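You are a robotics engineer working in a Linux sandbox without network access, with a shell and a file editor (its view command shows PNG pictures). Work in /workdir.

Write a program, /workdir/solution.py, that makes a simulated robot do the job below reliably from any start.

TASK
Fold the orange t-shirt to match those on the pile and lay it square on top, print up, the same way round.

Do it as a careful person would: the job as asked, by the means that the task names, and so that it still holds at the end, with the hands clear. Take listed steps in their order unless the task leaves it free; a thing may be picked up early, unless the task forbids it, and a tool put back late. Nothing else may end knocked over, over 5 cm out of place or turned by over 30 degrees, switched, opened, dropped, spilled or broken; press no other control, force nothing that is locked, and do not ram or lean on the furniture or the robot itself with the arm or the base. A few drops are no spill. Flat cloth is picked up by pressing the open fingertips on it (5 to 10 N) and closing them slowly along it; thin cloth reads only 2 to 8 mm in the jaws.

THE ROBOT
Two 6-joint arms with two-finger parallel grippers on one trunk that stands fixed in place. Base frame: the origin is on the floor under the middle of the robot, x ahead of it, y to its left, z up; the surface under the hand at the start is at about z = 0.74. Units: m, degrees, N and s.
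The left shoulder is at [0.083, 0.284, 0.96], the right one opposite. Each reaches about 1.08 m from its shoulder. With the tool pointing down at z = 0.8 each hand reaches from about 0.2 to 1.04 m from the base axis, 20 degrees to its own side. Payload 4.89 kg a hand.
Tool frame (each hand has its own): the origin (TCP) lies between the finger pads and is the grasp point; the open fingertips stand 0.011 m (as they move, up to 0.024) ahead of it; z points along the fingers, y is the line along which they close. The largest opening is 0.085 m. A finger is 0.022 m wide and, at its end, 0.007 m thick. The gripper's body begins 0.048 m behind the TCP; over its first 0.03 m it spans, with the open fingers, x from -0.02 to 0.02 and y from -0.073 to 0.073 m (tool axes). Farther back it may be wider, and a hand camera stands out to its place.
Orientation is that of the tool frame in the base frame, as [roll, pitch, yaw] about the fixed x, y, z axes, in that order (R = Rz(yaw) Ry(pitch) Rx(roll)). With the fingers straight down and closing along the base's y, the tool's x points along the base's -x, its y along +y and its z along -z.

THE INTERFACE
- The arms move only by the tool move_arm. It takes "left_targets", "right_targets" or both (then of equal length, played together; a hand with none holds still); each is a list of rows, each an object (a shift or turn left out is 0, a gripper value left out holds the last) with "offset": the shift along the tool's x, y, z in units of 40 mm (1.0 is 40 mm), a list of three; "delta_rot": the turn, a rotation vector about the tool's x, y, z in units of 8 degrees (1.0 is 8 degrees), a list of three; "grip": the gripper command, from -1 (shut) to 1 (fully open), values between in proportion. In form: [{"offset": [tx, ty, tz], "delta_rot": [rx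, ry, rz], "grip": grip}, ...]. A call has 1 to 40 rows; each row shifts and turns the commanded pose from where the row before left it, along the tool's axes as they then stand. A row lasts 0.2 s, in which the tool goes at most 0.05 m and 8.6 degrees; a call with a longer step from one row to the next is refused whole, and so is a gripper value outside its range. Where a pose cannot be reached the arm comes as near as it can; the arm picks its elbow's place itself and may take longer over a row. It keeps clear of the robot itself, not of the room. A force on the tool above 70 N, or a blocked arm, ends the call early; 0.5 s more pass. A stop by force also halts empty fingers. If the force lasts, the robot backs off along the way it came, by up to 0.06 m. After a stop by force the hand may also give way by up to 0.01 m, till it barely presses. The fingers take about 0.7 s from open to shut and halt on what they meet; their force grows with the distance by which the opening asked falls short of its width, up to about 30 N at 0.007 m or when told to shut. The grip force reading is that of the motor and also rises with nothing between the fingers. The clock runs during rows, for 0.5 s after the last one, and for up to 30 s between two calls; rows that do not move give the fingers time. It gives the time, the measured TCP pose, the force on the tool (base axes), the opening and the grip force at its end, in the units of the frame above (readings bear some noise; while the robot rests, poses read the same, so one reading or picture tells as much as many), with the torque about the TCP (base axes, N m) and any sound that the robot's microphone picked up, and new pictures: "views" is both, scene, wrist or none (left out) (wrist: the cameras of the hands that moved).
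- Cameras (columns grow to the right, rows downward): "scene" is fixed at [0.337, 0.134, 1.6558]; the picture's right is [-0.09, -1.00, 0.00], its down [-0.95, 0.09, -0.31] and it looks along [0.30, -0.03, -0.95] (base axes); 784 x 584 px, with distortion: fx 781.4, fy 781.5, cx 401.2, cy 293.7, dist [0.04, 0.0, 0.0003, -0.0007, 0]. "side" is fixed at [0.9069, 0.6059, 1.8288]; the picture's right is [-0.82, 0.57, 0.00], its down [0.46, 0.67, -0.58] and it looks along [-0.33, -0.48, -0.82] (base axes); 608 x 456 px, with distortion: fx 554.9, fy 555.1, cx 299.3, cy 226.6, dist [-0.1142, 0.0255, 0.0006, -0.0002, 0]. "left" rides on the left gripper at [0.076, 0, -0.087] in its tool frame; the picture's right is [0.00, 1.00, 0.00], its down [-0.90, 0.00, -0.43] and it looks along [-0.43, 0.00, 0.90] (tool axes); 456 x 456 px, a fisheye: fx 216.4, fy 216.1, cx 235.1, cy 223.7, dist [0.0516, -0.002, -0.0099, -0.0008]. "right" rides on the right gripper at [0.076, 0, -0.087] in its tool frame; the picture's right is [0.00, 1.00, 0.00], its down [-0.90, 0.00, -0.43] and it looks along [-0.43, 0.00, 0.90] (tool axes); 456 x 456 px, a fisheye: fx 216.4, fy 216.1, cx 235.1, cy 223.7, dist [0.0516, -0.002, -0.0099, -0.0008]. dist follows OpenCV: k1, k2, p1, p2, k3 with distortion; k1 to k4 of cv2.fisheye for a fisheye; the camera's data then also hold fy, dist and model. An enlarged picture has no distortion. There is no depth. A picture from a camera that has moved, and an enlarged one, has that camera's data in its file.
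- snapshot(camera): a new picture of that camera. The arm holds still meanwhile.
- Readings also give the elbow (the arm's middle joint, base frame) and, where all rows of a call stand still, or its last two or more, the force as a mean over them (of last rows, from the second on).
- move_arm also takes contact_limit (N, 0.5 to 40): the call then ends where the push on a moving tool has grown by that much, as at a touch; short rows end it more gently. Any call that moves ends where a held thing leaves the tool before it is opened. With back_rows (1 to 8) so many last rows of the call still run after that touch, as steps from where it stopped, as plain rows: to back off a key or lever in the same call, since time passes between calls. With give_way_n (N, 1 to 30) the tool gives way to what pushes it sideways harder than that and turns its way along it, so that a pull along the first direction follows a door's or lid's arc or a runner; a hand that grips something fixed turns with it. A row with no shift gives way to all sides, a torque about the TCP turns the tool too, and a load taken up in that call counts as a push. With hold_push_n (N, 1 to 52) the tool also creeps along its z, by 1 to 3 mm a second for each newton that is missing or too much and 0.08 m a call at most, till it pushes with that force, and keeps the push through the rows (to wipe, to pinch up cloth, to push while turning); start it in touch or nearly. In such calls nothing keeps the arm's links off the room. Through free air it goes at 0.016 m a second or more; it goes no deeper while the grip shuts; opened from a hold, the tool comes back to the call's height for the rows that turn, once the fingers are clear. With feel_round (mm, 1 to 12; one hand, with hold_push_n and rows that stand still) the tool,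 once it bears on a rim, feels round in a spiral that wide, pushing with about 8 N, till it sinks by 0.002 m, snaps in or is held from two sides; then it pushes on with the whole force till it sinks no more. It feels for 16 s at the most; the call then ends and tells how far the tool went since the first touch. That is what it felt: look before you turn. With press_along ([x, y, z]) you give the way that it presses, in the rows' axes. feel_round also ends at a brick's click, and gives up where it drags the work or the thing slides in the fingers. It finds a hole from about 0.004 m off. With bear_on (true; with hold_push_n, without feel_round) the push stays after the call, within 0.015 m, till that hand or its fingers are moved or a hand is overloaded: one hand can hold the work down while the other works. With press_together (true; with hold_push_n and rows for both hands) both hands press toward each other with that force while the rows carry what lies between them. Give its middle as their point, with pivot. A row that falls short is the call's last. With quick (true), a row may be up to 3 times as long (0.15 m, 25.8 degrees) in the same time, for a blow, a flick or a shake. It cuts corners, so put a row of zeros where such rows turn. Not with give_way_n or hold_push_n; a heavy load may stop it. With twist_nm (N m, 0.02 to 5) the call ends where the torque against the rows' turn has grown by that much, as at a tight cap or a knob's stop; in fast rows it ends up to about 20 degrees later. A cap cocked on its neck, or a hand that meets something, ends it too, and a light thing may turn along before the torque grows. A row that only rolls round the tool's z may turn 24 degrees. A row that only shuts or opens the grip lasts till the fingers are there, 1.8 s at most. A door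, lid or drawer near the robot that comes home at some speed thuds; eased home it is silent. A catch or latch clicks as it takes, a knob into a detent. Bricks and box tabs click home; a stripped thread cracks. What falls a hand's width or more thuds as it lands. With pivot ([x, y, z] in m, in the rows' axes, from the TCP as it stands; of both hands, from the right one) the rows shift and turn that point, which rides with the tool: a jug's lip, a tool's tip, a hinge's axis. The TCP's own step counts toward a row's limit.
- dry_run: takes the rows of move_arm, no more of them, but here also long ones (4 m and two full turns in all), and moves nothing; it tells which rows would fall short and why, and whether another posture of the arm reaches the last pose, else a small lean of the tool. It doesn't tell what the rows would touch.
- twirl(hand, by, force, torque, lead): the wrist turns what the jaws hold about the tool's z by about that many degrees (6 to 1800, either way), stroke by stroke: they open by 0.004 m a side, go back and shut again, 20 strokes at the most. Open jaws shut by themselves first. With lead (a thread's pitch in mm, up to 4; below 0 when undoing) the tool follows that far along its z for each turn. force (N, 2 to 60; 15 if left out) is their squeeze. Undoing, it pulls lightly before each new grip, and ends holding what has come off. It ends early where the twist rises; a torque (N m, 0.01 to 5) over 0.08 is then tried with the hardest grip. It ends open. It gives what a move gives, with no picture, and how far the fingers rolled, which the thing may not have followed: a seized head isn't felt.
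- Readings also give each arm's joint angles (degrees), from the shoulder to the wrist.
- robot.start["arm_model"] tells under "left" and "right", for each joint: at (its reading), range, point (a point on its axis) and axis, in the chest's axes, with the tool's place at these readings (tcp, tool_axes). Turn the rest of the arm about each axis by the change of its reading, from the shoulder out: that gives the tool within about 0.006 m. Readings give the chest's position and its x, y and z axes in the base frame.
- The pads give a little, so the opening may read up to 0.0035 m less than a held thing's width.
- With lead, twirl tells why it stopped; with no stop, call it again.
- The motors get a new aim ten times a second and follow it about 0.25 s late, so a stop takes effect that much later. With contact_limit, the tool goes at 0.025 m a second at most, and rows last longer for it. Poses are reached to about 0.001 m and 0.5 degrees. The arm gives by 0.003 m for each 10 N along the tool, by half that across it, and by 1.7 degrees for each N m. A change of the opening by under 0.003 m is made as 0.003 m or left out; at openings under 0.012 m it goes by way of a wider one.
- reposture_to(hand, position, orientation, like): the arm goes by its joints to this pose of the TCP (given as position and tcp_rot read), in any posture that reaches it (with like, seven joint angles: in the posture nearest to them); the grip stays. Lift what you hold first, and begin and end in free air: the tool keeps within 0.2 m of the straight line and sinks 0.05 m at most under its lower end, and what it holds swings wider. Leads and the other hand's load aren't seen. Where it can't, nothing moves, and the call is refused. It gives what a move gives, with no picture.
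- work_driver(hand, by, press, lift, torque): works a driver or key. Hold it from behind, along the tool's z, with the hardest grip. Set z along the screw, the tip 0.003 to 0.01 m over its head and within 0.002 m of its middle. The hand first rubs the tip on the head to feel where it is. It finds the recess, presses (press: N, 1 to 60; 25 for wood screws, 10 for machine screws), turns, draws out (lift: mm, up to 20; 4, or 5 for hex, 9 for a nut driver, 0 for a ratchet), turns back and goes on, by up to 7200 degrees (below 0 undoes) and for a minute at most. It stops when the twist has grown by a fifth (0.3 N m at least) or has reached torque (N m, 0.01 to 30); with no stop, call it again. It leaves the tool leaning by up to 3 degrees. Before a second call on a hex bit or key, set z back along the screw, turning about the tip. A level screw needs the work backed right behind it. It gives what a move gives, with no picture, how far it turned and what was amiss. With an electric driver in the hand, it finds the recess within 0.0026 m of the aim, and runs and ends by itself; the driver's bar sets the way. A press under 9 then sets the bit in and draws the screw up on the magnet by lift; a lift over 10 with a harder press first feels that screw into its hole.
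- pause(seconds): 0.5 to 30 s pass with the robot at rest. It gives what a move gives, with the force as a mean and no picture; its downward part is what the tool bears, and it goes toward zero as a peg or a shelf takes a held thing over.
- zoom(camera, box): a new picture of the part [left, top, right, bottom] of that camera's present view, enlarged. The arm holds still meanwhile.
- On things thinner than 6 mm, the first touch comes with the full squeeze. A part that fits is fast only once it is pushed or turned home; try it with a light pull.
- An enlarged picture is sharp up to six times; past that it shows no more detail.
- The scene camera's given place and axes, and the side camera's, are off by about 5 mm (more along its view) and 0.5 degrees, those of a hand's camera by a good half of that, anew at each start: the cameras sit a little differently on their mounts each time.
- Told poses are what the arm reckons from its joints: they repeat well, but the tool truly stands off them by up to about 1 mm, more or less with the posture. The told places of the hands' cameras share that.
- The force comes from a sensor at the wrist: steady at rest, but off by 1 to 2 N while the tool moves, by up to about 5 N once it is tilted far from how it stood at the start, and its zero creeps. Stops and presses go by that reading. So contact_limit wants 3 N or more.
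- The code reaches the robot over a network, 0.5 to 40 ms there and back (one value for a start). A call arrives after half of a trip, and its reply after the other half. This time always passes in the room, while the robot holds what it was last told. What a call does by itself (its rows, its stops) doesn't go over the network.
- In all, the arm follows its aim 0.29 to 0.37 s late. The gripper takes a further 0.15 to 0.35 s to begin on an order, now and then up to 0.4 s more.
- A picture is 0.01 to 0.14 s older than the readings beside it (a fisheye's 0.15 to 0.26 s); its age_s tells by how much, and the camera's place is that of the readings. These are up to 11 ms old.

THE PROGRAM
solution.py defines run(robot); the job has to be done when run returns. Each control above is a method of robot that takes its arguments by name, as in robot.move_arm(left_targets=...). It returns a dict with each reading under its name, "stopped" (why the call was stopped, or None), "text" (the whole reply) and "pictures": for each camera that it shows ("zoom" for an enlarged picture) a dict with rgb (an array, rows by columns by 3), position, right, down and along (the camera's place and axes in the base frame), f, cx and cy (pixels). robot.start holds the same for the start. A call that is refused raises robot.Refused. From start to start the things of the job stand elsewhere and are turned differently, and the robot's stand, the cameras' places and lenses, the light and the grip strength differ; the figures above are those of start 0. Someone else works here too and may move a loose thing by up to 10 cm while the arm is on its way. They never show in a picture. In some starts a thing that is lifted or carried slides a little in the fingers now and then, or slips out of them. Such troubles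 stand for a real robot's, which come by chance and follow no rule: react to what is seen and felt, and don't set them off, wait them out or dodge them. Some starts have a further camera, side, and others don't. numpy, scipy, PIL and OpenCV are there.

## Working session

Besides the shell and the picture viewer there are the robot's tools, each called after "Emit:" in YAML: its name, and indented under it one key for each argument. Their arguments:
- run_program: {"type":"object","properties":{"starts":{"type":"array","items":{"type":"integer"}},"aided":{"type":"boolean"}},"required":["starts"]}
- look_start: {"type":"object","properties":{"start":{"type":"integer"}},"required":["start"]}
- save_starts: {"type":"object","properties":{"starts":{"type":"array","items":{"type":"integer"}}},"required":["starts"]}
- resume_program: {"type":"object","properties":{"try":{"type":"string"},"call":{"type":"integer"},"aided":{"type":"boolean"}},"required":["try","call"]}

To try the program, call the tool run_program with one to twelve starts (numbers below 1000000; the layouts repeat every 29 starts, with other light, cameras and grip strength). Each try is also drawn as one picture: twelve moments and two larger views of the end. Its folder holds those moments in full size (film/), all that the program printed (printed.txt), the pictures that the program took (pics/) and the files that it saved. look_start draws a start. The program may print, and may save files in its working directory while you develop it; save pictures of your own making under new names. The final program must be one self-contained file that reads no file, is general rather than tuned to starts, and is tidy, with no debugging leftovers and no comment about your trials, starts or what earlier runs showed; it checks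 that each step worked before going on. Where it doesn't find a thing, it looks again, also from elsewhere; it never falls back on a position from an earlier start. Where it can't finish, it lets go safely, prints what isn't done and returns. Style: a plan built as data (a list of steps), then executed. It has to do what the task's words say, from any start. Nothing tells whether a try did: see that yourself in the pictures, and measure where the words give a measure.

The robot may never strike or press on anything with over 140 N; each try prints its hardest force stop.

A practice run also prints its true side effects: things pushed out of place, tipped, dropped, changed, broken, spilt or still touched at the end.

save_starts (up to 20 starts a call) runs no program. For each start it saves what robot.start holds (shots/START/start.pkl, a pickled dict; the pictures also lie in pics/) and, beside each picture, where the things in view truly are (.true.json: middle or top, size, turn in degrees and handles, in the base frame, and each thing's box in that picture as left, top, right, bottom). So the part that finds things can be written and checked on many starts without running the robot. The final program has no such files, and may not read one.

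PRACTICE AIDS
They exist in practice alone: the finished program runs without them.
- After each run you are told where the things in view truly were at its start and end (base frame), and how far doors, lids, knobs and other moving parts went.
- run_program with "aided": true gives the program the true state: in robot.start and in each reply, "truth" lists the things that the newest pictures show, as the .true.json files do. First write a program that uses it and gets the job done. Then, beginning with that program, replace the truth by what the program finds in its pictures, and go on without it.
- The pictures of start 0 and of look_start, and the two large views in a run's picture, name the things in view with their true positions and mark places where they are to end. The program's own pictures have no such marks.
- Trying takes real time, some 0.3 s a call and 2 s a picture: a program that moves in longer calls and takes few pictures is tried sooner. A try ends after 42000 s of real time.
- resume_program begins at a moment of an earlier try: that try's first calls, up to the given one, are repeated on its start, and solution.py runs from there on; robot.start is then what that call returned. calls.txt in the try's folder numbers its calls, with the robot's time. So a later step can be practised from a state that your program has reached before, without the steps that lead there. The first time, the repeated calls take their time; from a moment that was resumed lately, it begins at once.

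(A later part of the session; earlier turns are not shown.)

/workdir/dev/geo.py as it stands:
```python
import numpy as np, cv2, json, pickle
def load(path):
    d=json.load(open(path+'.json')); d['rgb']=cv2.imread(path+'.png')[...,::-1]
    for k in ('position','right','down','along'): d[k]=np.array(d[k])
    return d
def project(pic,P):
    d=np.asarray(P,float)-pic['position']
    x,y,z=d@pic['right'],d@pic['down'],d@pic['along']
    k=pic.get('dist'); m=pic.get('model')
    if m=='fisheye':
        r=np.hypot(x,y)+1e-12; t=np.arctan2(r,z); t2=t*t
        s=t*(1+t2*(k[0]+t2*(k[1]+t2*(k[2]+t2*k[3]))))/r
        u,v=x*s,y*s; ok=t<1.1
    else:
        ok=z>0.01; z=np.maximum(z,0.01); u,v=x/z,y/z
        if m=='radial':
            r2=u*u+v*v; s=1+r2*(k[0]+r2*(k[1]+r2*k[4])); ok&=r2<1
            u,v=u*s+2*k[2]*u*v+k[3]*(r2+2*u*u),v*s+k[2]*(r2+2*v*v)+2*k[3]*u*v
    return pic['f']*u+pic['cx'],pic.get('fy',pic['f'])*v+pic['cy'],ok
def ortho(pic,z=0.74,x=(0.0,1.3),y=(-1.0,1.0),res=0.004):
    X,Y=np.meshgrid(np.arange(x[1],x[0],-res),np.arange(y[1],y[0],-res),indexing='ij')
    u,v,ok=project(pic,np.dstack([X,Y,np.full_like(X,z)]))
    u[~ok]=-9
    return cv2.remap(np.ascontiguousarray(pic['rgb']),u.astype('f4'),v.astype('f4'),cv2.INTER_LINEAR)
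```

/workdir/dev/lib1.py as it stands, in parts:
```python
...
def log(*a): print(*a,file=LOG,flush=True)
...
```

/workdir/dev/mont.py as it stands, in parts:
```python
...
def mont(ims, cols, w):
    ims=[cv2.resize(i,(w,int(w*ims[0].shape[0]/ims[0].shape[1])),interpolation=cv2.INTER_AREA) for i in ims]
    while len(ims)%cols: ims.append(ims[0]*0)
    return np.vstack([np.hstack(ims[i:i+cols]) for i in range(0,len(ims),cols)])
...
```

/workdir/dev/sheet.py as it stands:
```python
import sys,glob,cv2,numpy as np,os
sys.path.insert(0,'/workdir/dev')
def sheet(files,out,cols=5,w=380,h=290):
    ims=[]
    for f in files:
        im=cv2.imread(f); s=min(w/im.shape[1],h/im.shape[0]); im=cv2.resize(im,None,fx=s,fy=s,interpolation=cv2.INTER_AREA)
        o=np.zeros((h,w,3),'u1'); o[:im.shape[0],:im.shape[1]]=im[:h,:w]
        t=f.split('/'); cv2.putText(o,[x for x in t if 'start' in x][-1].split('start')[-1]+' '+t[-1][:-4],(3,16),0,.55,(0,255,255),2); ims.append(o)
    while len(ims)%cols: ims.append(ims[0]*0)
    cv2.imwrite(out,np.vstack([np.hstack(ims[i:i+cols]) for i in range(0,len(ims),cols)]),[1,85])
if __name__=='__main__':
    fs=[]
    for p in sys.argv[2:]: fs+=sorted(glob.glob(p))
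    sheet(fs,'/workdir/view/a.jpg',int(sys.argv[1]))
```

View /workdir/view/a.jpg

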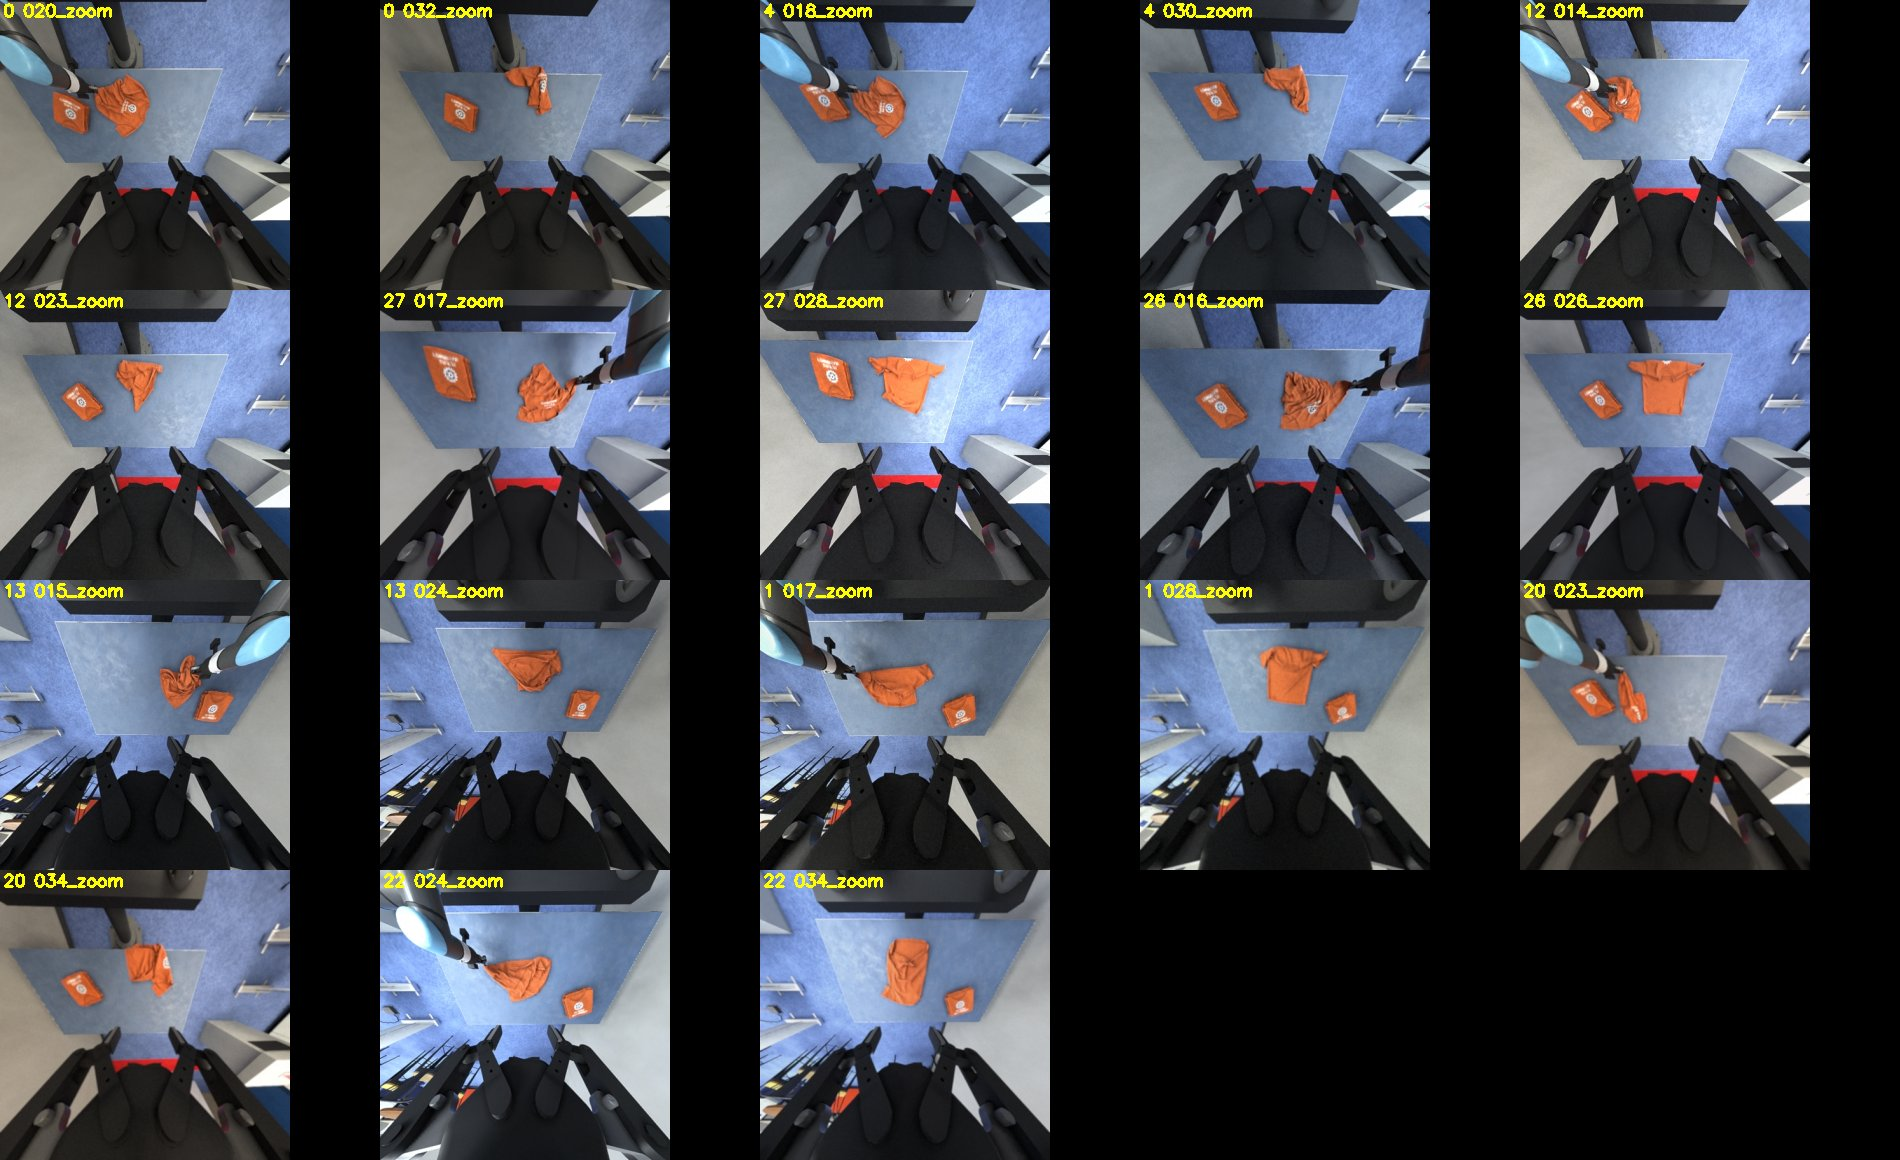

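```bash
cd /workdir; ls -l --time-style=full-iso runs/005_start{17,21,24}/{log.txt,printed.txt} | cut -c30-; python3 - <<'E'
import sys,glob,re; sys.path.insert(0,'dev')
from geo import *; from mont import mont
for s in [0,4,12,24,27,26,13,1,17,20,21,22]:
    L=open(f'runs/005_start{s}/log.txt').read().split('\n'); out=[]; pt=0; pw=0; mx=(0,0)
    print(s,L[0][8:70])
    for i,l in enumerate(L):
        m=re.match(r'#(\d+) \[ *([\d.]+)\] t=([\d.]+) (.*) stop=(.*)',l)
        if m:
            w,t=float(m[2]),float(m[3]); mx=max(mx,(round(w-pw),round(t-pt,1)))
            if 'shut' in m[4] or 'chain' in m[4]:
                g=[re.search(r'w ([\d.]+) ([\d.]+)',L[i+k]).groups() for k in (1,2)]
                out.append(f'{t-pt:.1f}s {g}'.replace("'",''))
            if m[5]!='None': out.append('STOP '+m[4]+' '+m[5][:70])
            pt,pw=t,w
        if l.startswith(('lowest','held','W ')): out.append(l[:24])
    print('    ',' | '.join(out),'max',mx)
ims=[]
for s,cam in [(26,'scene'),(27,'scene'),(1,'scene'),(22,'scene')]:
    f=sorted(glob.glob(f'runs/005_start{s}/pics/*{cam}.png'))[-1][:-4]
    y0=0.25 if s in(26,27) else -0.08
    a=ortho(load(f),0.745,(0.2,0.85),(y0-0.4,y0+0.4),0.001)[...,::-1].copy(); ims.append(a)
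cv2.imwrite('view/a.jpg',mont(ims,2,800))
E
```

```text
 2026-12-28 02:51:12.446601481 +0000 runs/005_start17/log.txt
 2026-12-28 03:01:01.294575036 +0000 runs/005_start17/printed.txt
 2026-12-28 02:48:47.438607993 +0000 runs/005_start21/log.txt
 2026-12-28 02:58:38.566581446 +0000 runs/005_start21/printed.txt
 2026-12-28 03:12:34.506543905 +0000 runs/005_start24/log.txt
 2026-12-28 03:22:06.098518235 +0000 runs/005_start24/printed.txt
0 {'xc': 0.68, 'mode': (0.04, 0.001, 'plain'), 'first': [0.1339,
     1.5s [(0.0024, 29.9), (0.0852, 0.0)] | lowest 1 D 0.57508759332 | 5.7s [(0.002, 30.0), (0.0065, 10.3)] | held {'left': 3, 'right' | 5.7s [(0.0071, 12.6), (0.006, 9.0)] | STOP stretch stopped in row 1 (left hand): the force on the tool changed by as much | W 0.22408834524809731 L  max (306, 5.7)
4 {'xc': 0.62, 'mode': (0.03, 0.0, 'plain'), 'first': [0.1339, 0
     5.7s [(0.0029, 10.0), (0.0851, 0.1)] | lowest 1 D 0.58319170090 | 5.7s [(0.0029, 9.5), (0.0048, 10.0)] | held {'left': 3, 'right' | 2.5s [(0.0035, 37.0), (0.0035, 5.6)] | STOP stretch stopped in row 1 (left hand): the force on the tool changed by as much | W 0.2387047425567656 L 0 max (380, 5.7)
12 {'xc': 0.62, 'mode': (0.03, 0.001, 'chain'), 'first': [0.1339,
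     3.8s [(0.0025, 42.6), (0.0853, 0.0)] | lowest 1 D 0.57533341637 | 3.8s [(0.002, 42.8), (0.0027, 42.7)] | held {'left': 3, 'right' | 4.7s [(0.0015, 43.0), (0.0027, 43.3)] | STOP stretch stopped in row 2 (right hand): the force on the tool changed by as muc | W 0.32120176184218696 L  max (318, 4.3)
24 {'xc': 0.63, 'mode': (0.035, 0.001, 'two'), 'first': [0.1339, 
     1.2s [(0.003, 6.3), (0.0851, 0.0)] | lowest 1 D 0.58574534569 | 1.8s [(0.003, 6.0), (0.0037, 25.0)] | held {'left': 3, 'right' | STOP diag stopped in row 13 (left hand): the held thing left the tool; the comma | 1.8s [(0.0, 20.6), (0.0037, 24.9)] max (292, 5.2)
27 {'xc': 0.58, 'mode': (0.022, 0.0, 'plain'), 'first': [0.1339, 
     2.1s [(0.0023, 32.1), (0.0851, 0.0)] | lowest 1 D 0.58020624781 | 5.6s [(0.0019, 31.2), (0.0057, 5.7)] | held {'left': 3, 'right' | 5.7s [(0.0019, 31.5), (0.0027, 7.6)] | STOP stretch stopped in row 2 (left hand): the force on the tool changed by as much | W 0.5367041949535546 L 0 max (318, 5.6)
26 {'xc': 0.62, 'mode': (0.04, 0.0, 'chain'), 'first': [0.1339, 0
     3.8s [(0.0024, 27.5), (0.0852, 0.0)] | lowest 1 D 0.57452288031 | 5.7s [(0.0024, 28.0), (0.0056, 19.3)] | held {'left': 3, 'right' | 8.4s [(0.0024, 28.0), (0.004, 8.8)] | STOP stretch stopped in row 2 (left hand): the force on the tool changed by as much | W 0.5163016498162103 L 0 max (331, 8.4)
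13 {'xc': 0.58, 'mode': (0.03, -0.001, 'chain'), 'first': [0.1339
     4.1s [(0.0852, 0.1), (0.002, 41.0)] | lowest 1 D 0.56406299293 | 8.3s [(0.0023, 18.2), (0.002, 41.0)] | held {'left': 1, 'right' | 4.8s [(0.002, 40.8), (0.002, 41.6)] | STOP stretch stopped in row 3 (right hand): the force on the tool changed by as muc | W 0.4425037513717283 L 0 max (452, 8.3)
1 {'xc': 0.58, 'mode': (0.03, 0.001, 'two'), 'first': [0.1339, 0
     1.7s [(0.0851, 0.1), (0.0024, 20.7)] | lowest 1 D 0.56872391368 | 1.9s [(0.0035, 21.0), (0.0024, 20.4)] | held {'left': 1, 'right' | 1.8s [(0.0029, 6.7), (0.0024, 20.5)] | STOP stretch stopped in row 2 (right hand): the force on the tool changed by as muc | W 0.5508004026483875 L 0 max (179, 5.0)
17 {'xc': 0.6, 'mode': (0.03, 0.0, 'chain'), 'first': [-0.0298, 0
     9.2s [(0.0032, 4.9), (0.0851, 0.1)] | lowest 2 D 0.49639376506 max (350, 9.2)
20 {'xc': 0.6, 'mode': (0.03, 0.0, 'chain'), 'first': [0.0306, -0
     8.9s [(0.0035, 2.6), (0.0851, 0.0)] | lowest 1 D 0.53619148631 | 4.5s [(0.0024, 31.7), (0.0038, 31.8)] | lowest 3 D 0.50788852123 | 4.6s [(0.0, 23.0), (0.0038, 31.4)] | held {'left': 3, 'right' | 10.0s [(0.0035, 32.2), (0.0038, 32.1)] | STOP stretch stopped in row 1 (left hand): the force on the tool changed by as much | W 0.22904446840202786 L  max (430, 8.9)
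21 {'xc': 0.58, 'mode': (0.03, 0.0, 'chain'), 'first': [-0.1135, 
     4.0s [(0.0852, 0.1), (0.0036, 20.8)] | lowest 3 D 0.47886086705 max (200, 3.7)
22 {'xc': 0.58, 'mode': (0.02, 0.0, 'chain'), 'first': [-0.0298, 
     9.6s [(0.0851, 0.0), (0.002, 4.9)] | lowest 2 D 0.49973008714 | 4.9s [(0.0031, 31.9), (0.002, 4.4)] | lowest 0 D 0.48641214006 | 9.0s [(0.0028, 31.6), (0.0017, 31.7)] | held {'left': 2, 'right' | 8.7s [(0.0025, 5.3), (0.0017, 31.8)] | STOP stretch stopped in row 2 (left hand): the force on the tool changed by as much | W 0.30740103043585637 L  max (422, 8.7)
```

View /workdir/view/a.jpg

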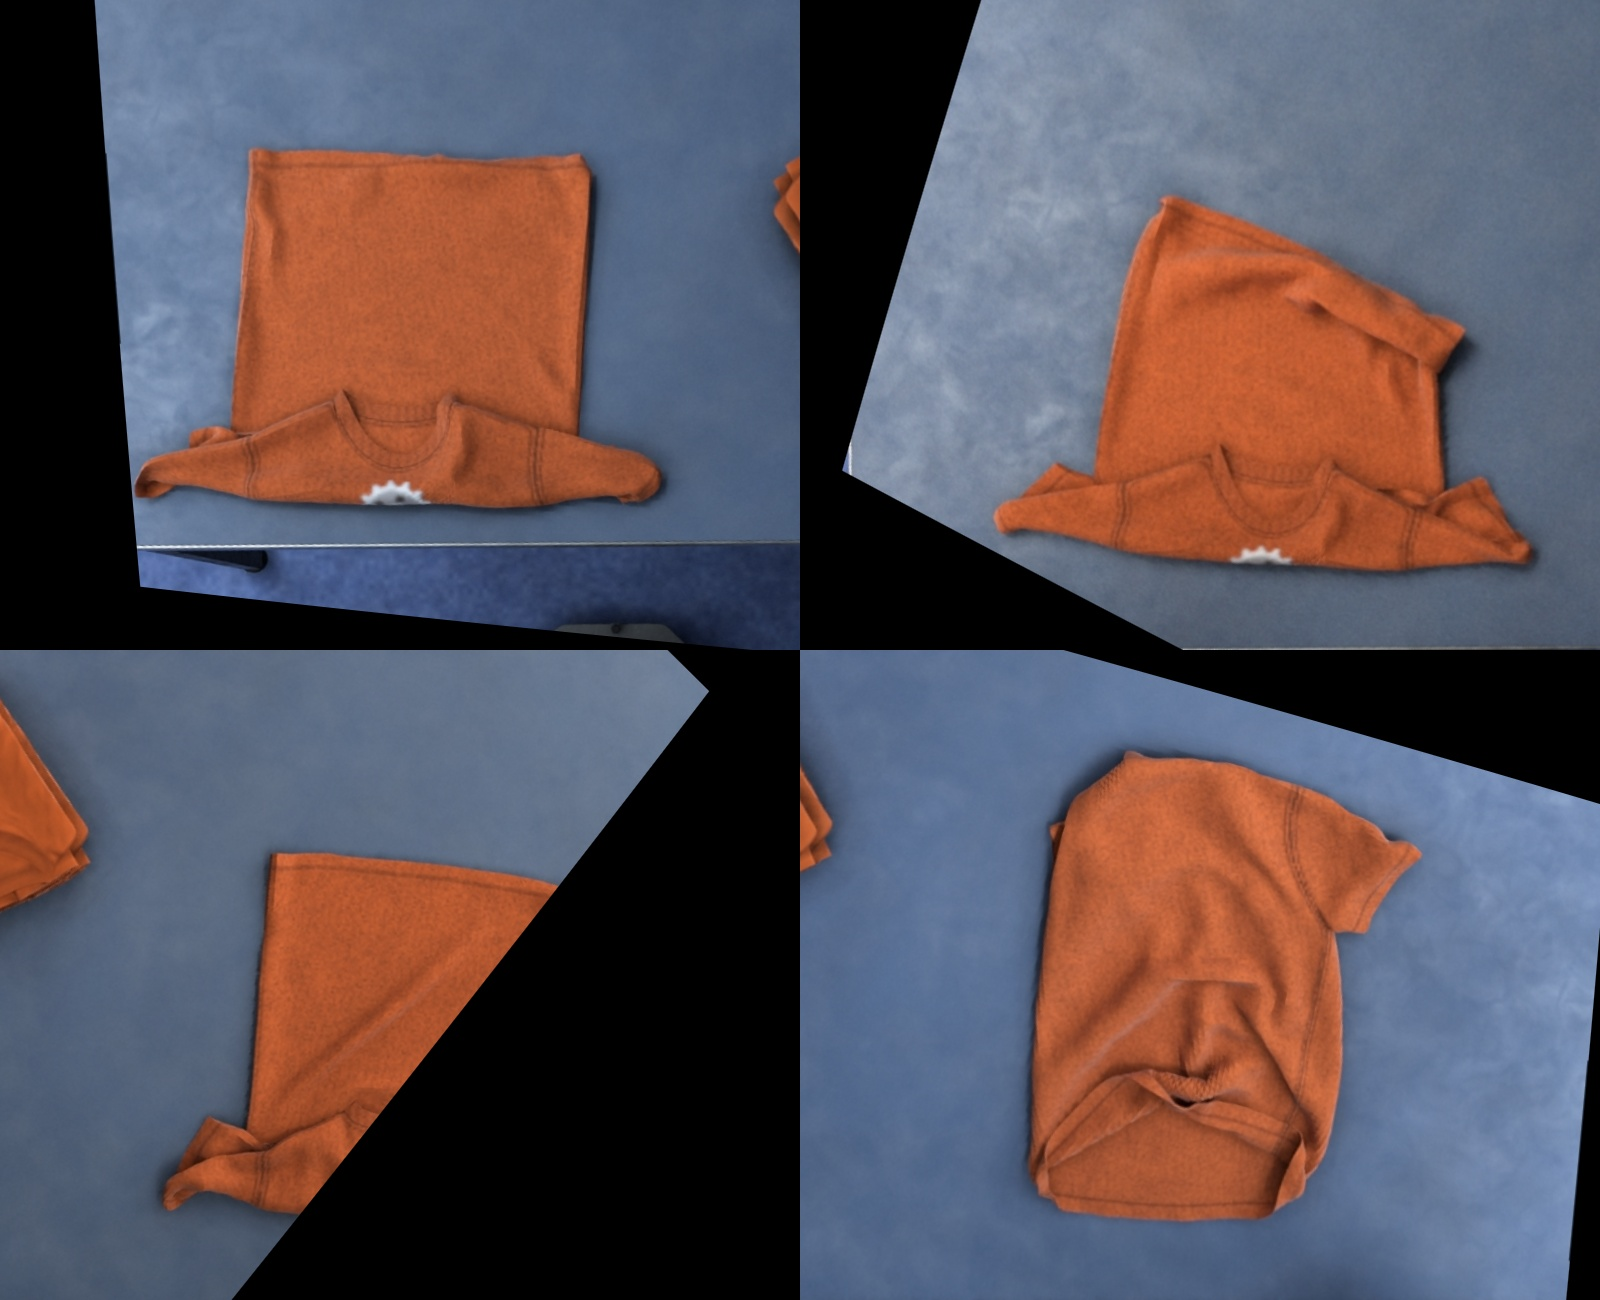

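```bash
cd /workdir; grep -A3 -E "diag|laid|drop|stretch stop|fling|release" runs/005_start26/log.txt | grep -E "^#|^     [lr]" | cut -c1-130; ls runs/005_start26/pics/*.png | xargs -n1 basename | paste -s; python3 dev/sheet.py 5 $(ls runs/005_start26/pics/*{scene,side}.png | sort | sed -n 3,22p)
```

```text
#1 [   3.9] t=1.8  stop=None
     left [0.6142, 0.2783, 1.0381] [180.0, 0.0, 180.0] F [0.3, -0.1, 0.0] w 0.0852 0.0 err [-0.1  0.1  0.1]
     right [0.4997, -0.3495, 1.0995] [179.7, 0.1, 179.9] F [0.0, 0.2, 0.1] w 0.0852 0.0 err [-0.3  0.5 -0.5]
#9 [ 964.9] t=24.1 diag stop=None
     left [0.7706, 0.5127, 1.1702] [-173.7, 19.4, -179.0] F [-0.5, -10.8, -0.7] w 0.0024 27.3 err [ 0.6 -5.1  0.2]
     right [0.7698, -0.0284, 1.171] [174.2, 19.5, 179.5] F [-0.8, 10.9, 0.1] w 0.006 19.8 err [-0.2  3.4  1. ]
#11 [1132.0] t=27.3 laid stop=None
     left [0.471, 0.5142, 0.7999] [-179.0, 0.2, 179.8] F [0.3, -11.1, 0.4] w 0.0024 28.0 err [ 1.  -3.6 -0.1]
     right [0.4714, -0.0281, 0.8022] [179.2, 0.4, -180.0] F [0.0, 12.5, 0.2] w 0.006 19.8 err [1.4 3.7 2.2]
#12 [1220.1] t=29.2 drop stop=None
     left [0.4705, 0.5174, 0.7997] [-179.9, 0.2, 179.9] F [0.1, 0.0, 0.0] w 0.0024 27.8 err [ 0.5 -0.4 -0.3]
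     right [0.4702, -0.032, 0.9009] [-180.0, 0.2, -179.8] F [0.0, 0.5, 0.1] w 0.05 0.0 err [ 0.2 -0.2  0.9]
#18 [1887.3] t=46.6 stretch stop=stopped in row 2 (left hand): the force on the tool changed by as much as was asked; the commande
     left [0.7899, 0.5058, 1.2993] [-169.8, 33.6, -176.9] F [-0.5, -2.0, -0.7] w 0.0024 27.0 err [ -0.1 -76.6  -0.7]
     right [0.7886, -0.0185, 1.2995] [169.9, 33.5, 177.0] F [-0.1, 1.1, 0.1] w 0.0044 9.0 err [-1.4 77.9 -0.5]
#20 [2013.4] t=50.3 fling stop=None
     left [0.3704, 0.5003, 0.8001] [-179.9, 0.2, 179.9] F [0.1, -0.6, -0.1] w 0.0024 27.6 err [ 0.4 -0.9  0.1]
     right [0.3699, -0.0143, 0.801] [180.0, 0.1, -180.0] F [0.0, 1.9, -0.1] w 0.0044 9.2 err [-0.1  0.9  1. ]
#21 [2074.1] t=55.0 release stop=None
     left [0.37, 0.5016, 0.9001] [-179.9, 0.1, 179.9] F [-0.1, 0.6, -0.1] w 0.0404 0.0 err [0.  0.4 0.1]
     right [0.4491, -0.4484, 1.1009] [179.9, 0.0, -180.0] F [0.1, 0.6, 0.2] w 0.0404 0.0 err [-0.9  1.6  0.9]
000_left.png	000_right.png	000_scene.png	000_side.png	004_left.png	004_scene.png	005_side.png	006_scene.png	007_left.png	007_right.png	007_scene.png	008_side.png	011_left.png	011_right.png	011_scene.png	012_side.png	013_left.png	013_right.png	013_scene.png	015_right.png	015_scene.png	016_zoom.png	017_side.png	020_left.png	020_right.png	020_scene.png	021_left.png	021_right.png	021_scene.png	022_side.png	023_left.png	023_right.png	023_scene.png	025_left.png	025_scene.png	026_zoom.png	027_side.png	028_scene.png	029_side.png
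```

View /workdir/view/a.jpg

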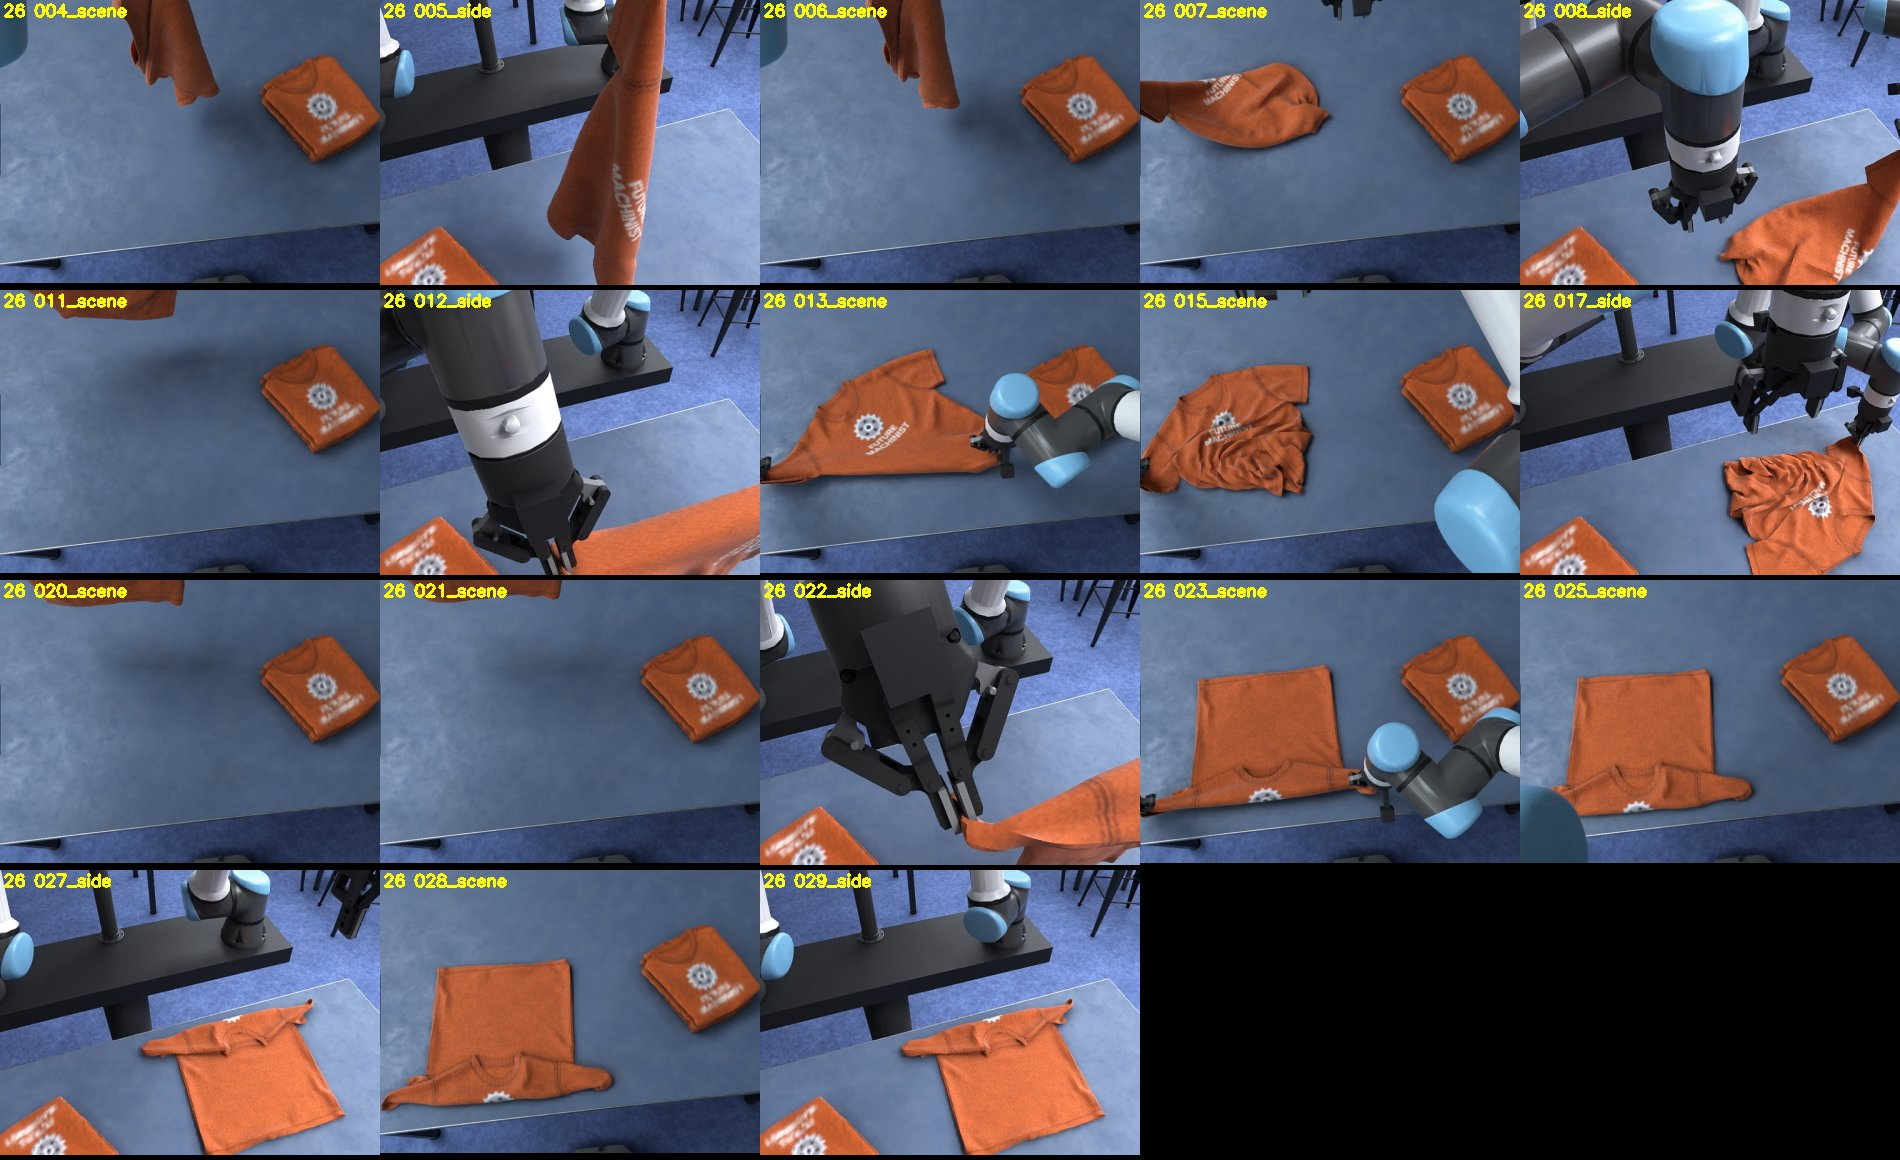

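```bash
cd /workdir; python3 - <<'E'
import sys,glob,re; sys.path.insert(0,'dev')
from geo import *; from mont import mont
def grid(a,x,y,res):
    for v in np.arange(np.ceil(x[0]*20)/20,x[1],0.05):
        r=int(round((x[1]-v)/res)); cv2.line(a,(0,r),(12,r),(0,255,255),1); cv2.putText(a,f'{v:.2f}',(14,r+4),0,.4,(0,255,255),1)
    for v in np.arange(np.ceil(y[0]*20)/20,y[1],0.05):
        r=int(round((y[1]-v)/res)); cv2.line(a,(r,0),(r,12),(0,255,255),1); cv2.putText(a,f'{v:.2f}',(r-14,24),0,.4,(0,255,255),1)
    return a
ims=[]
for f,x,y,z in [('runs/005_start26/pics/013_scene',(0.42,0.87),(-0.05,0.55),0.745),('runs/005_start26/pics/028_scene',(0.3,0.75),(-0.05,0.55),0.745),('runs/005_start26/pics/015_scene',(0.42,0.87),(-0.05,0.55),0.745),('runs/005_start26/pics/028_scene',(0.37,0.82),(-0.55,0.05),0.802)]:
    ims.append(grid(ortho(load(f),z,x,y,0.00075)[:600,:800,::-1].copy(),x,y,0.00075))
cv2.imwrite('view/a.jpg',mont(ims,2,800))
E
```

```text
(no output)
```

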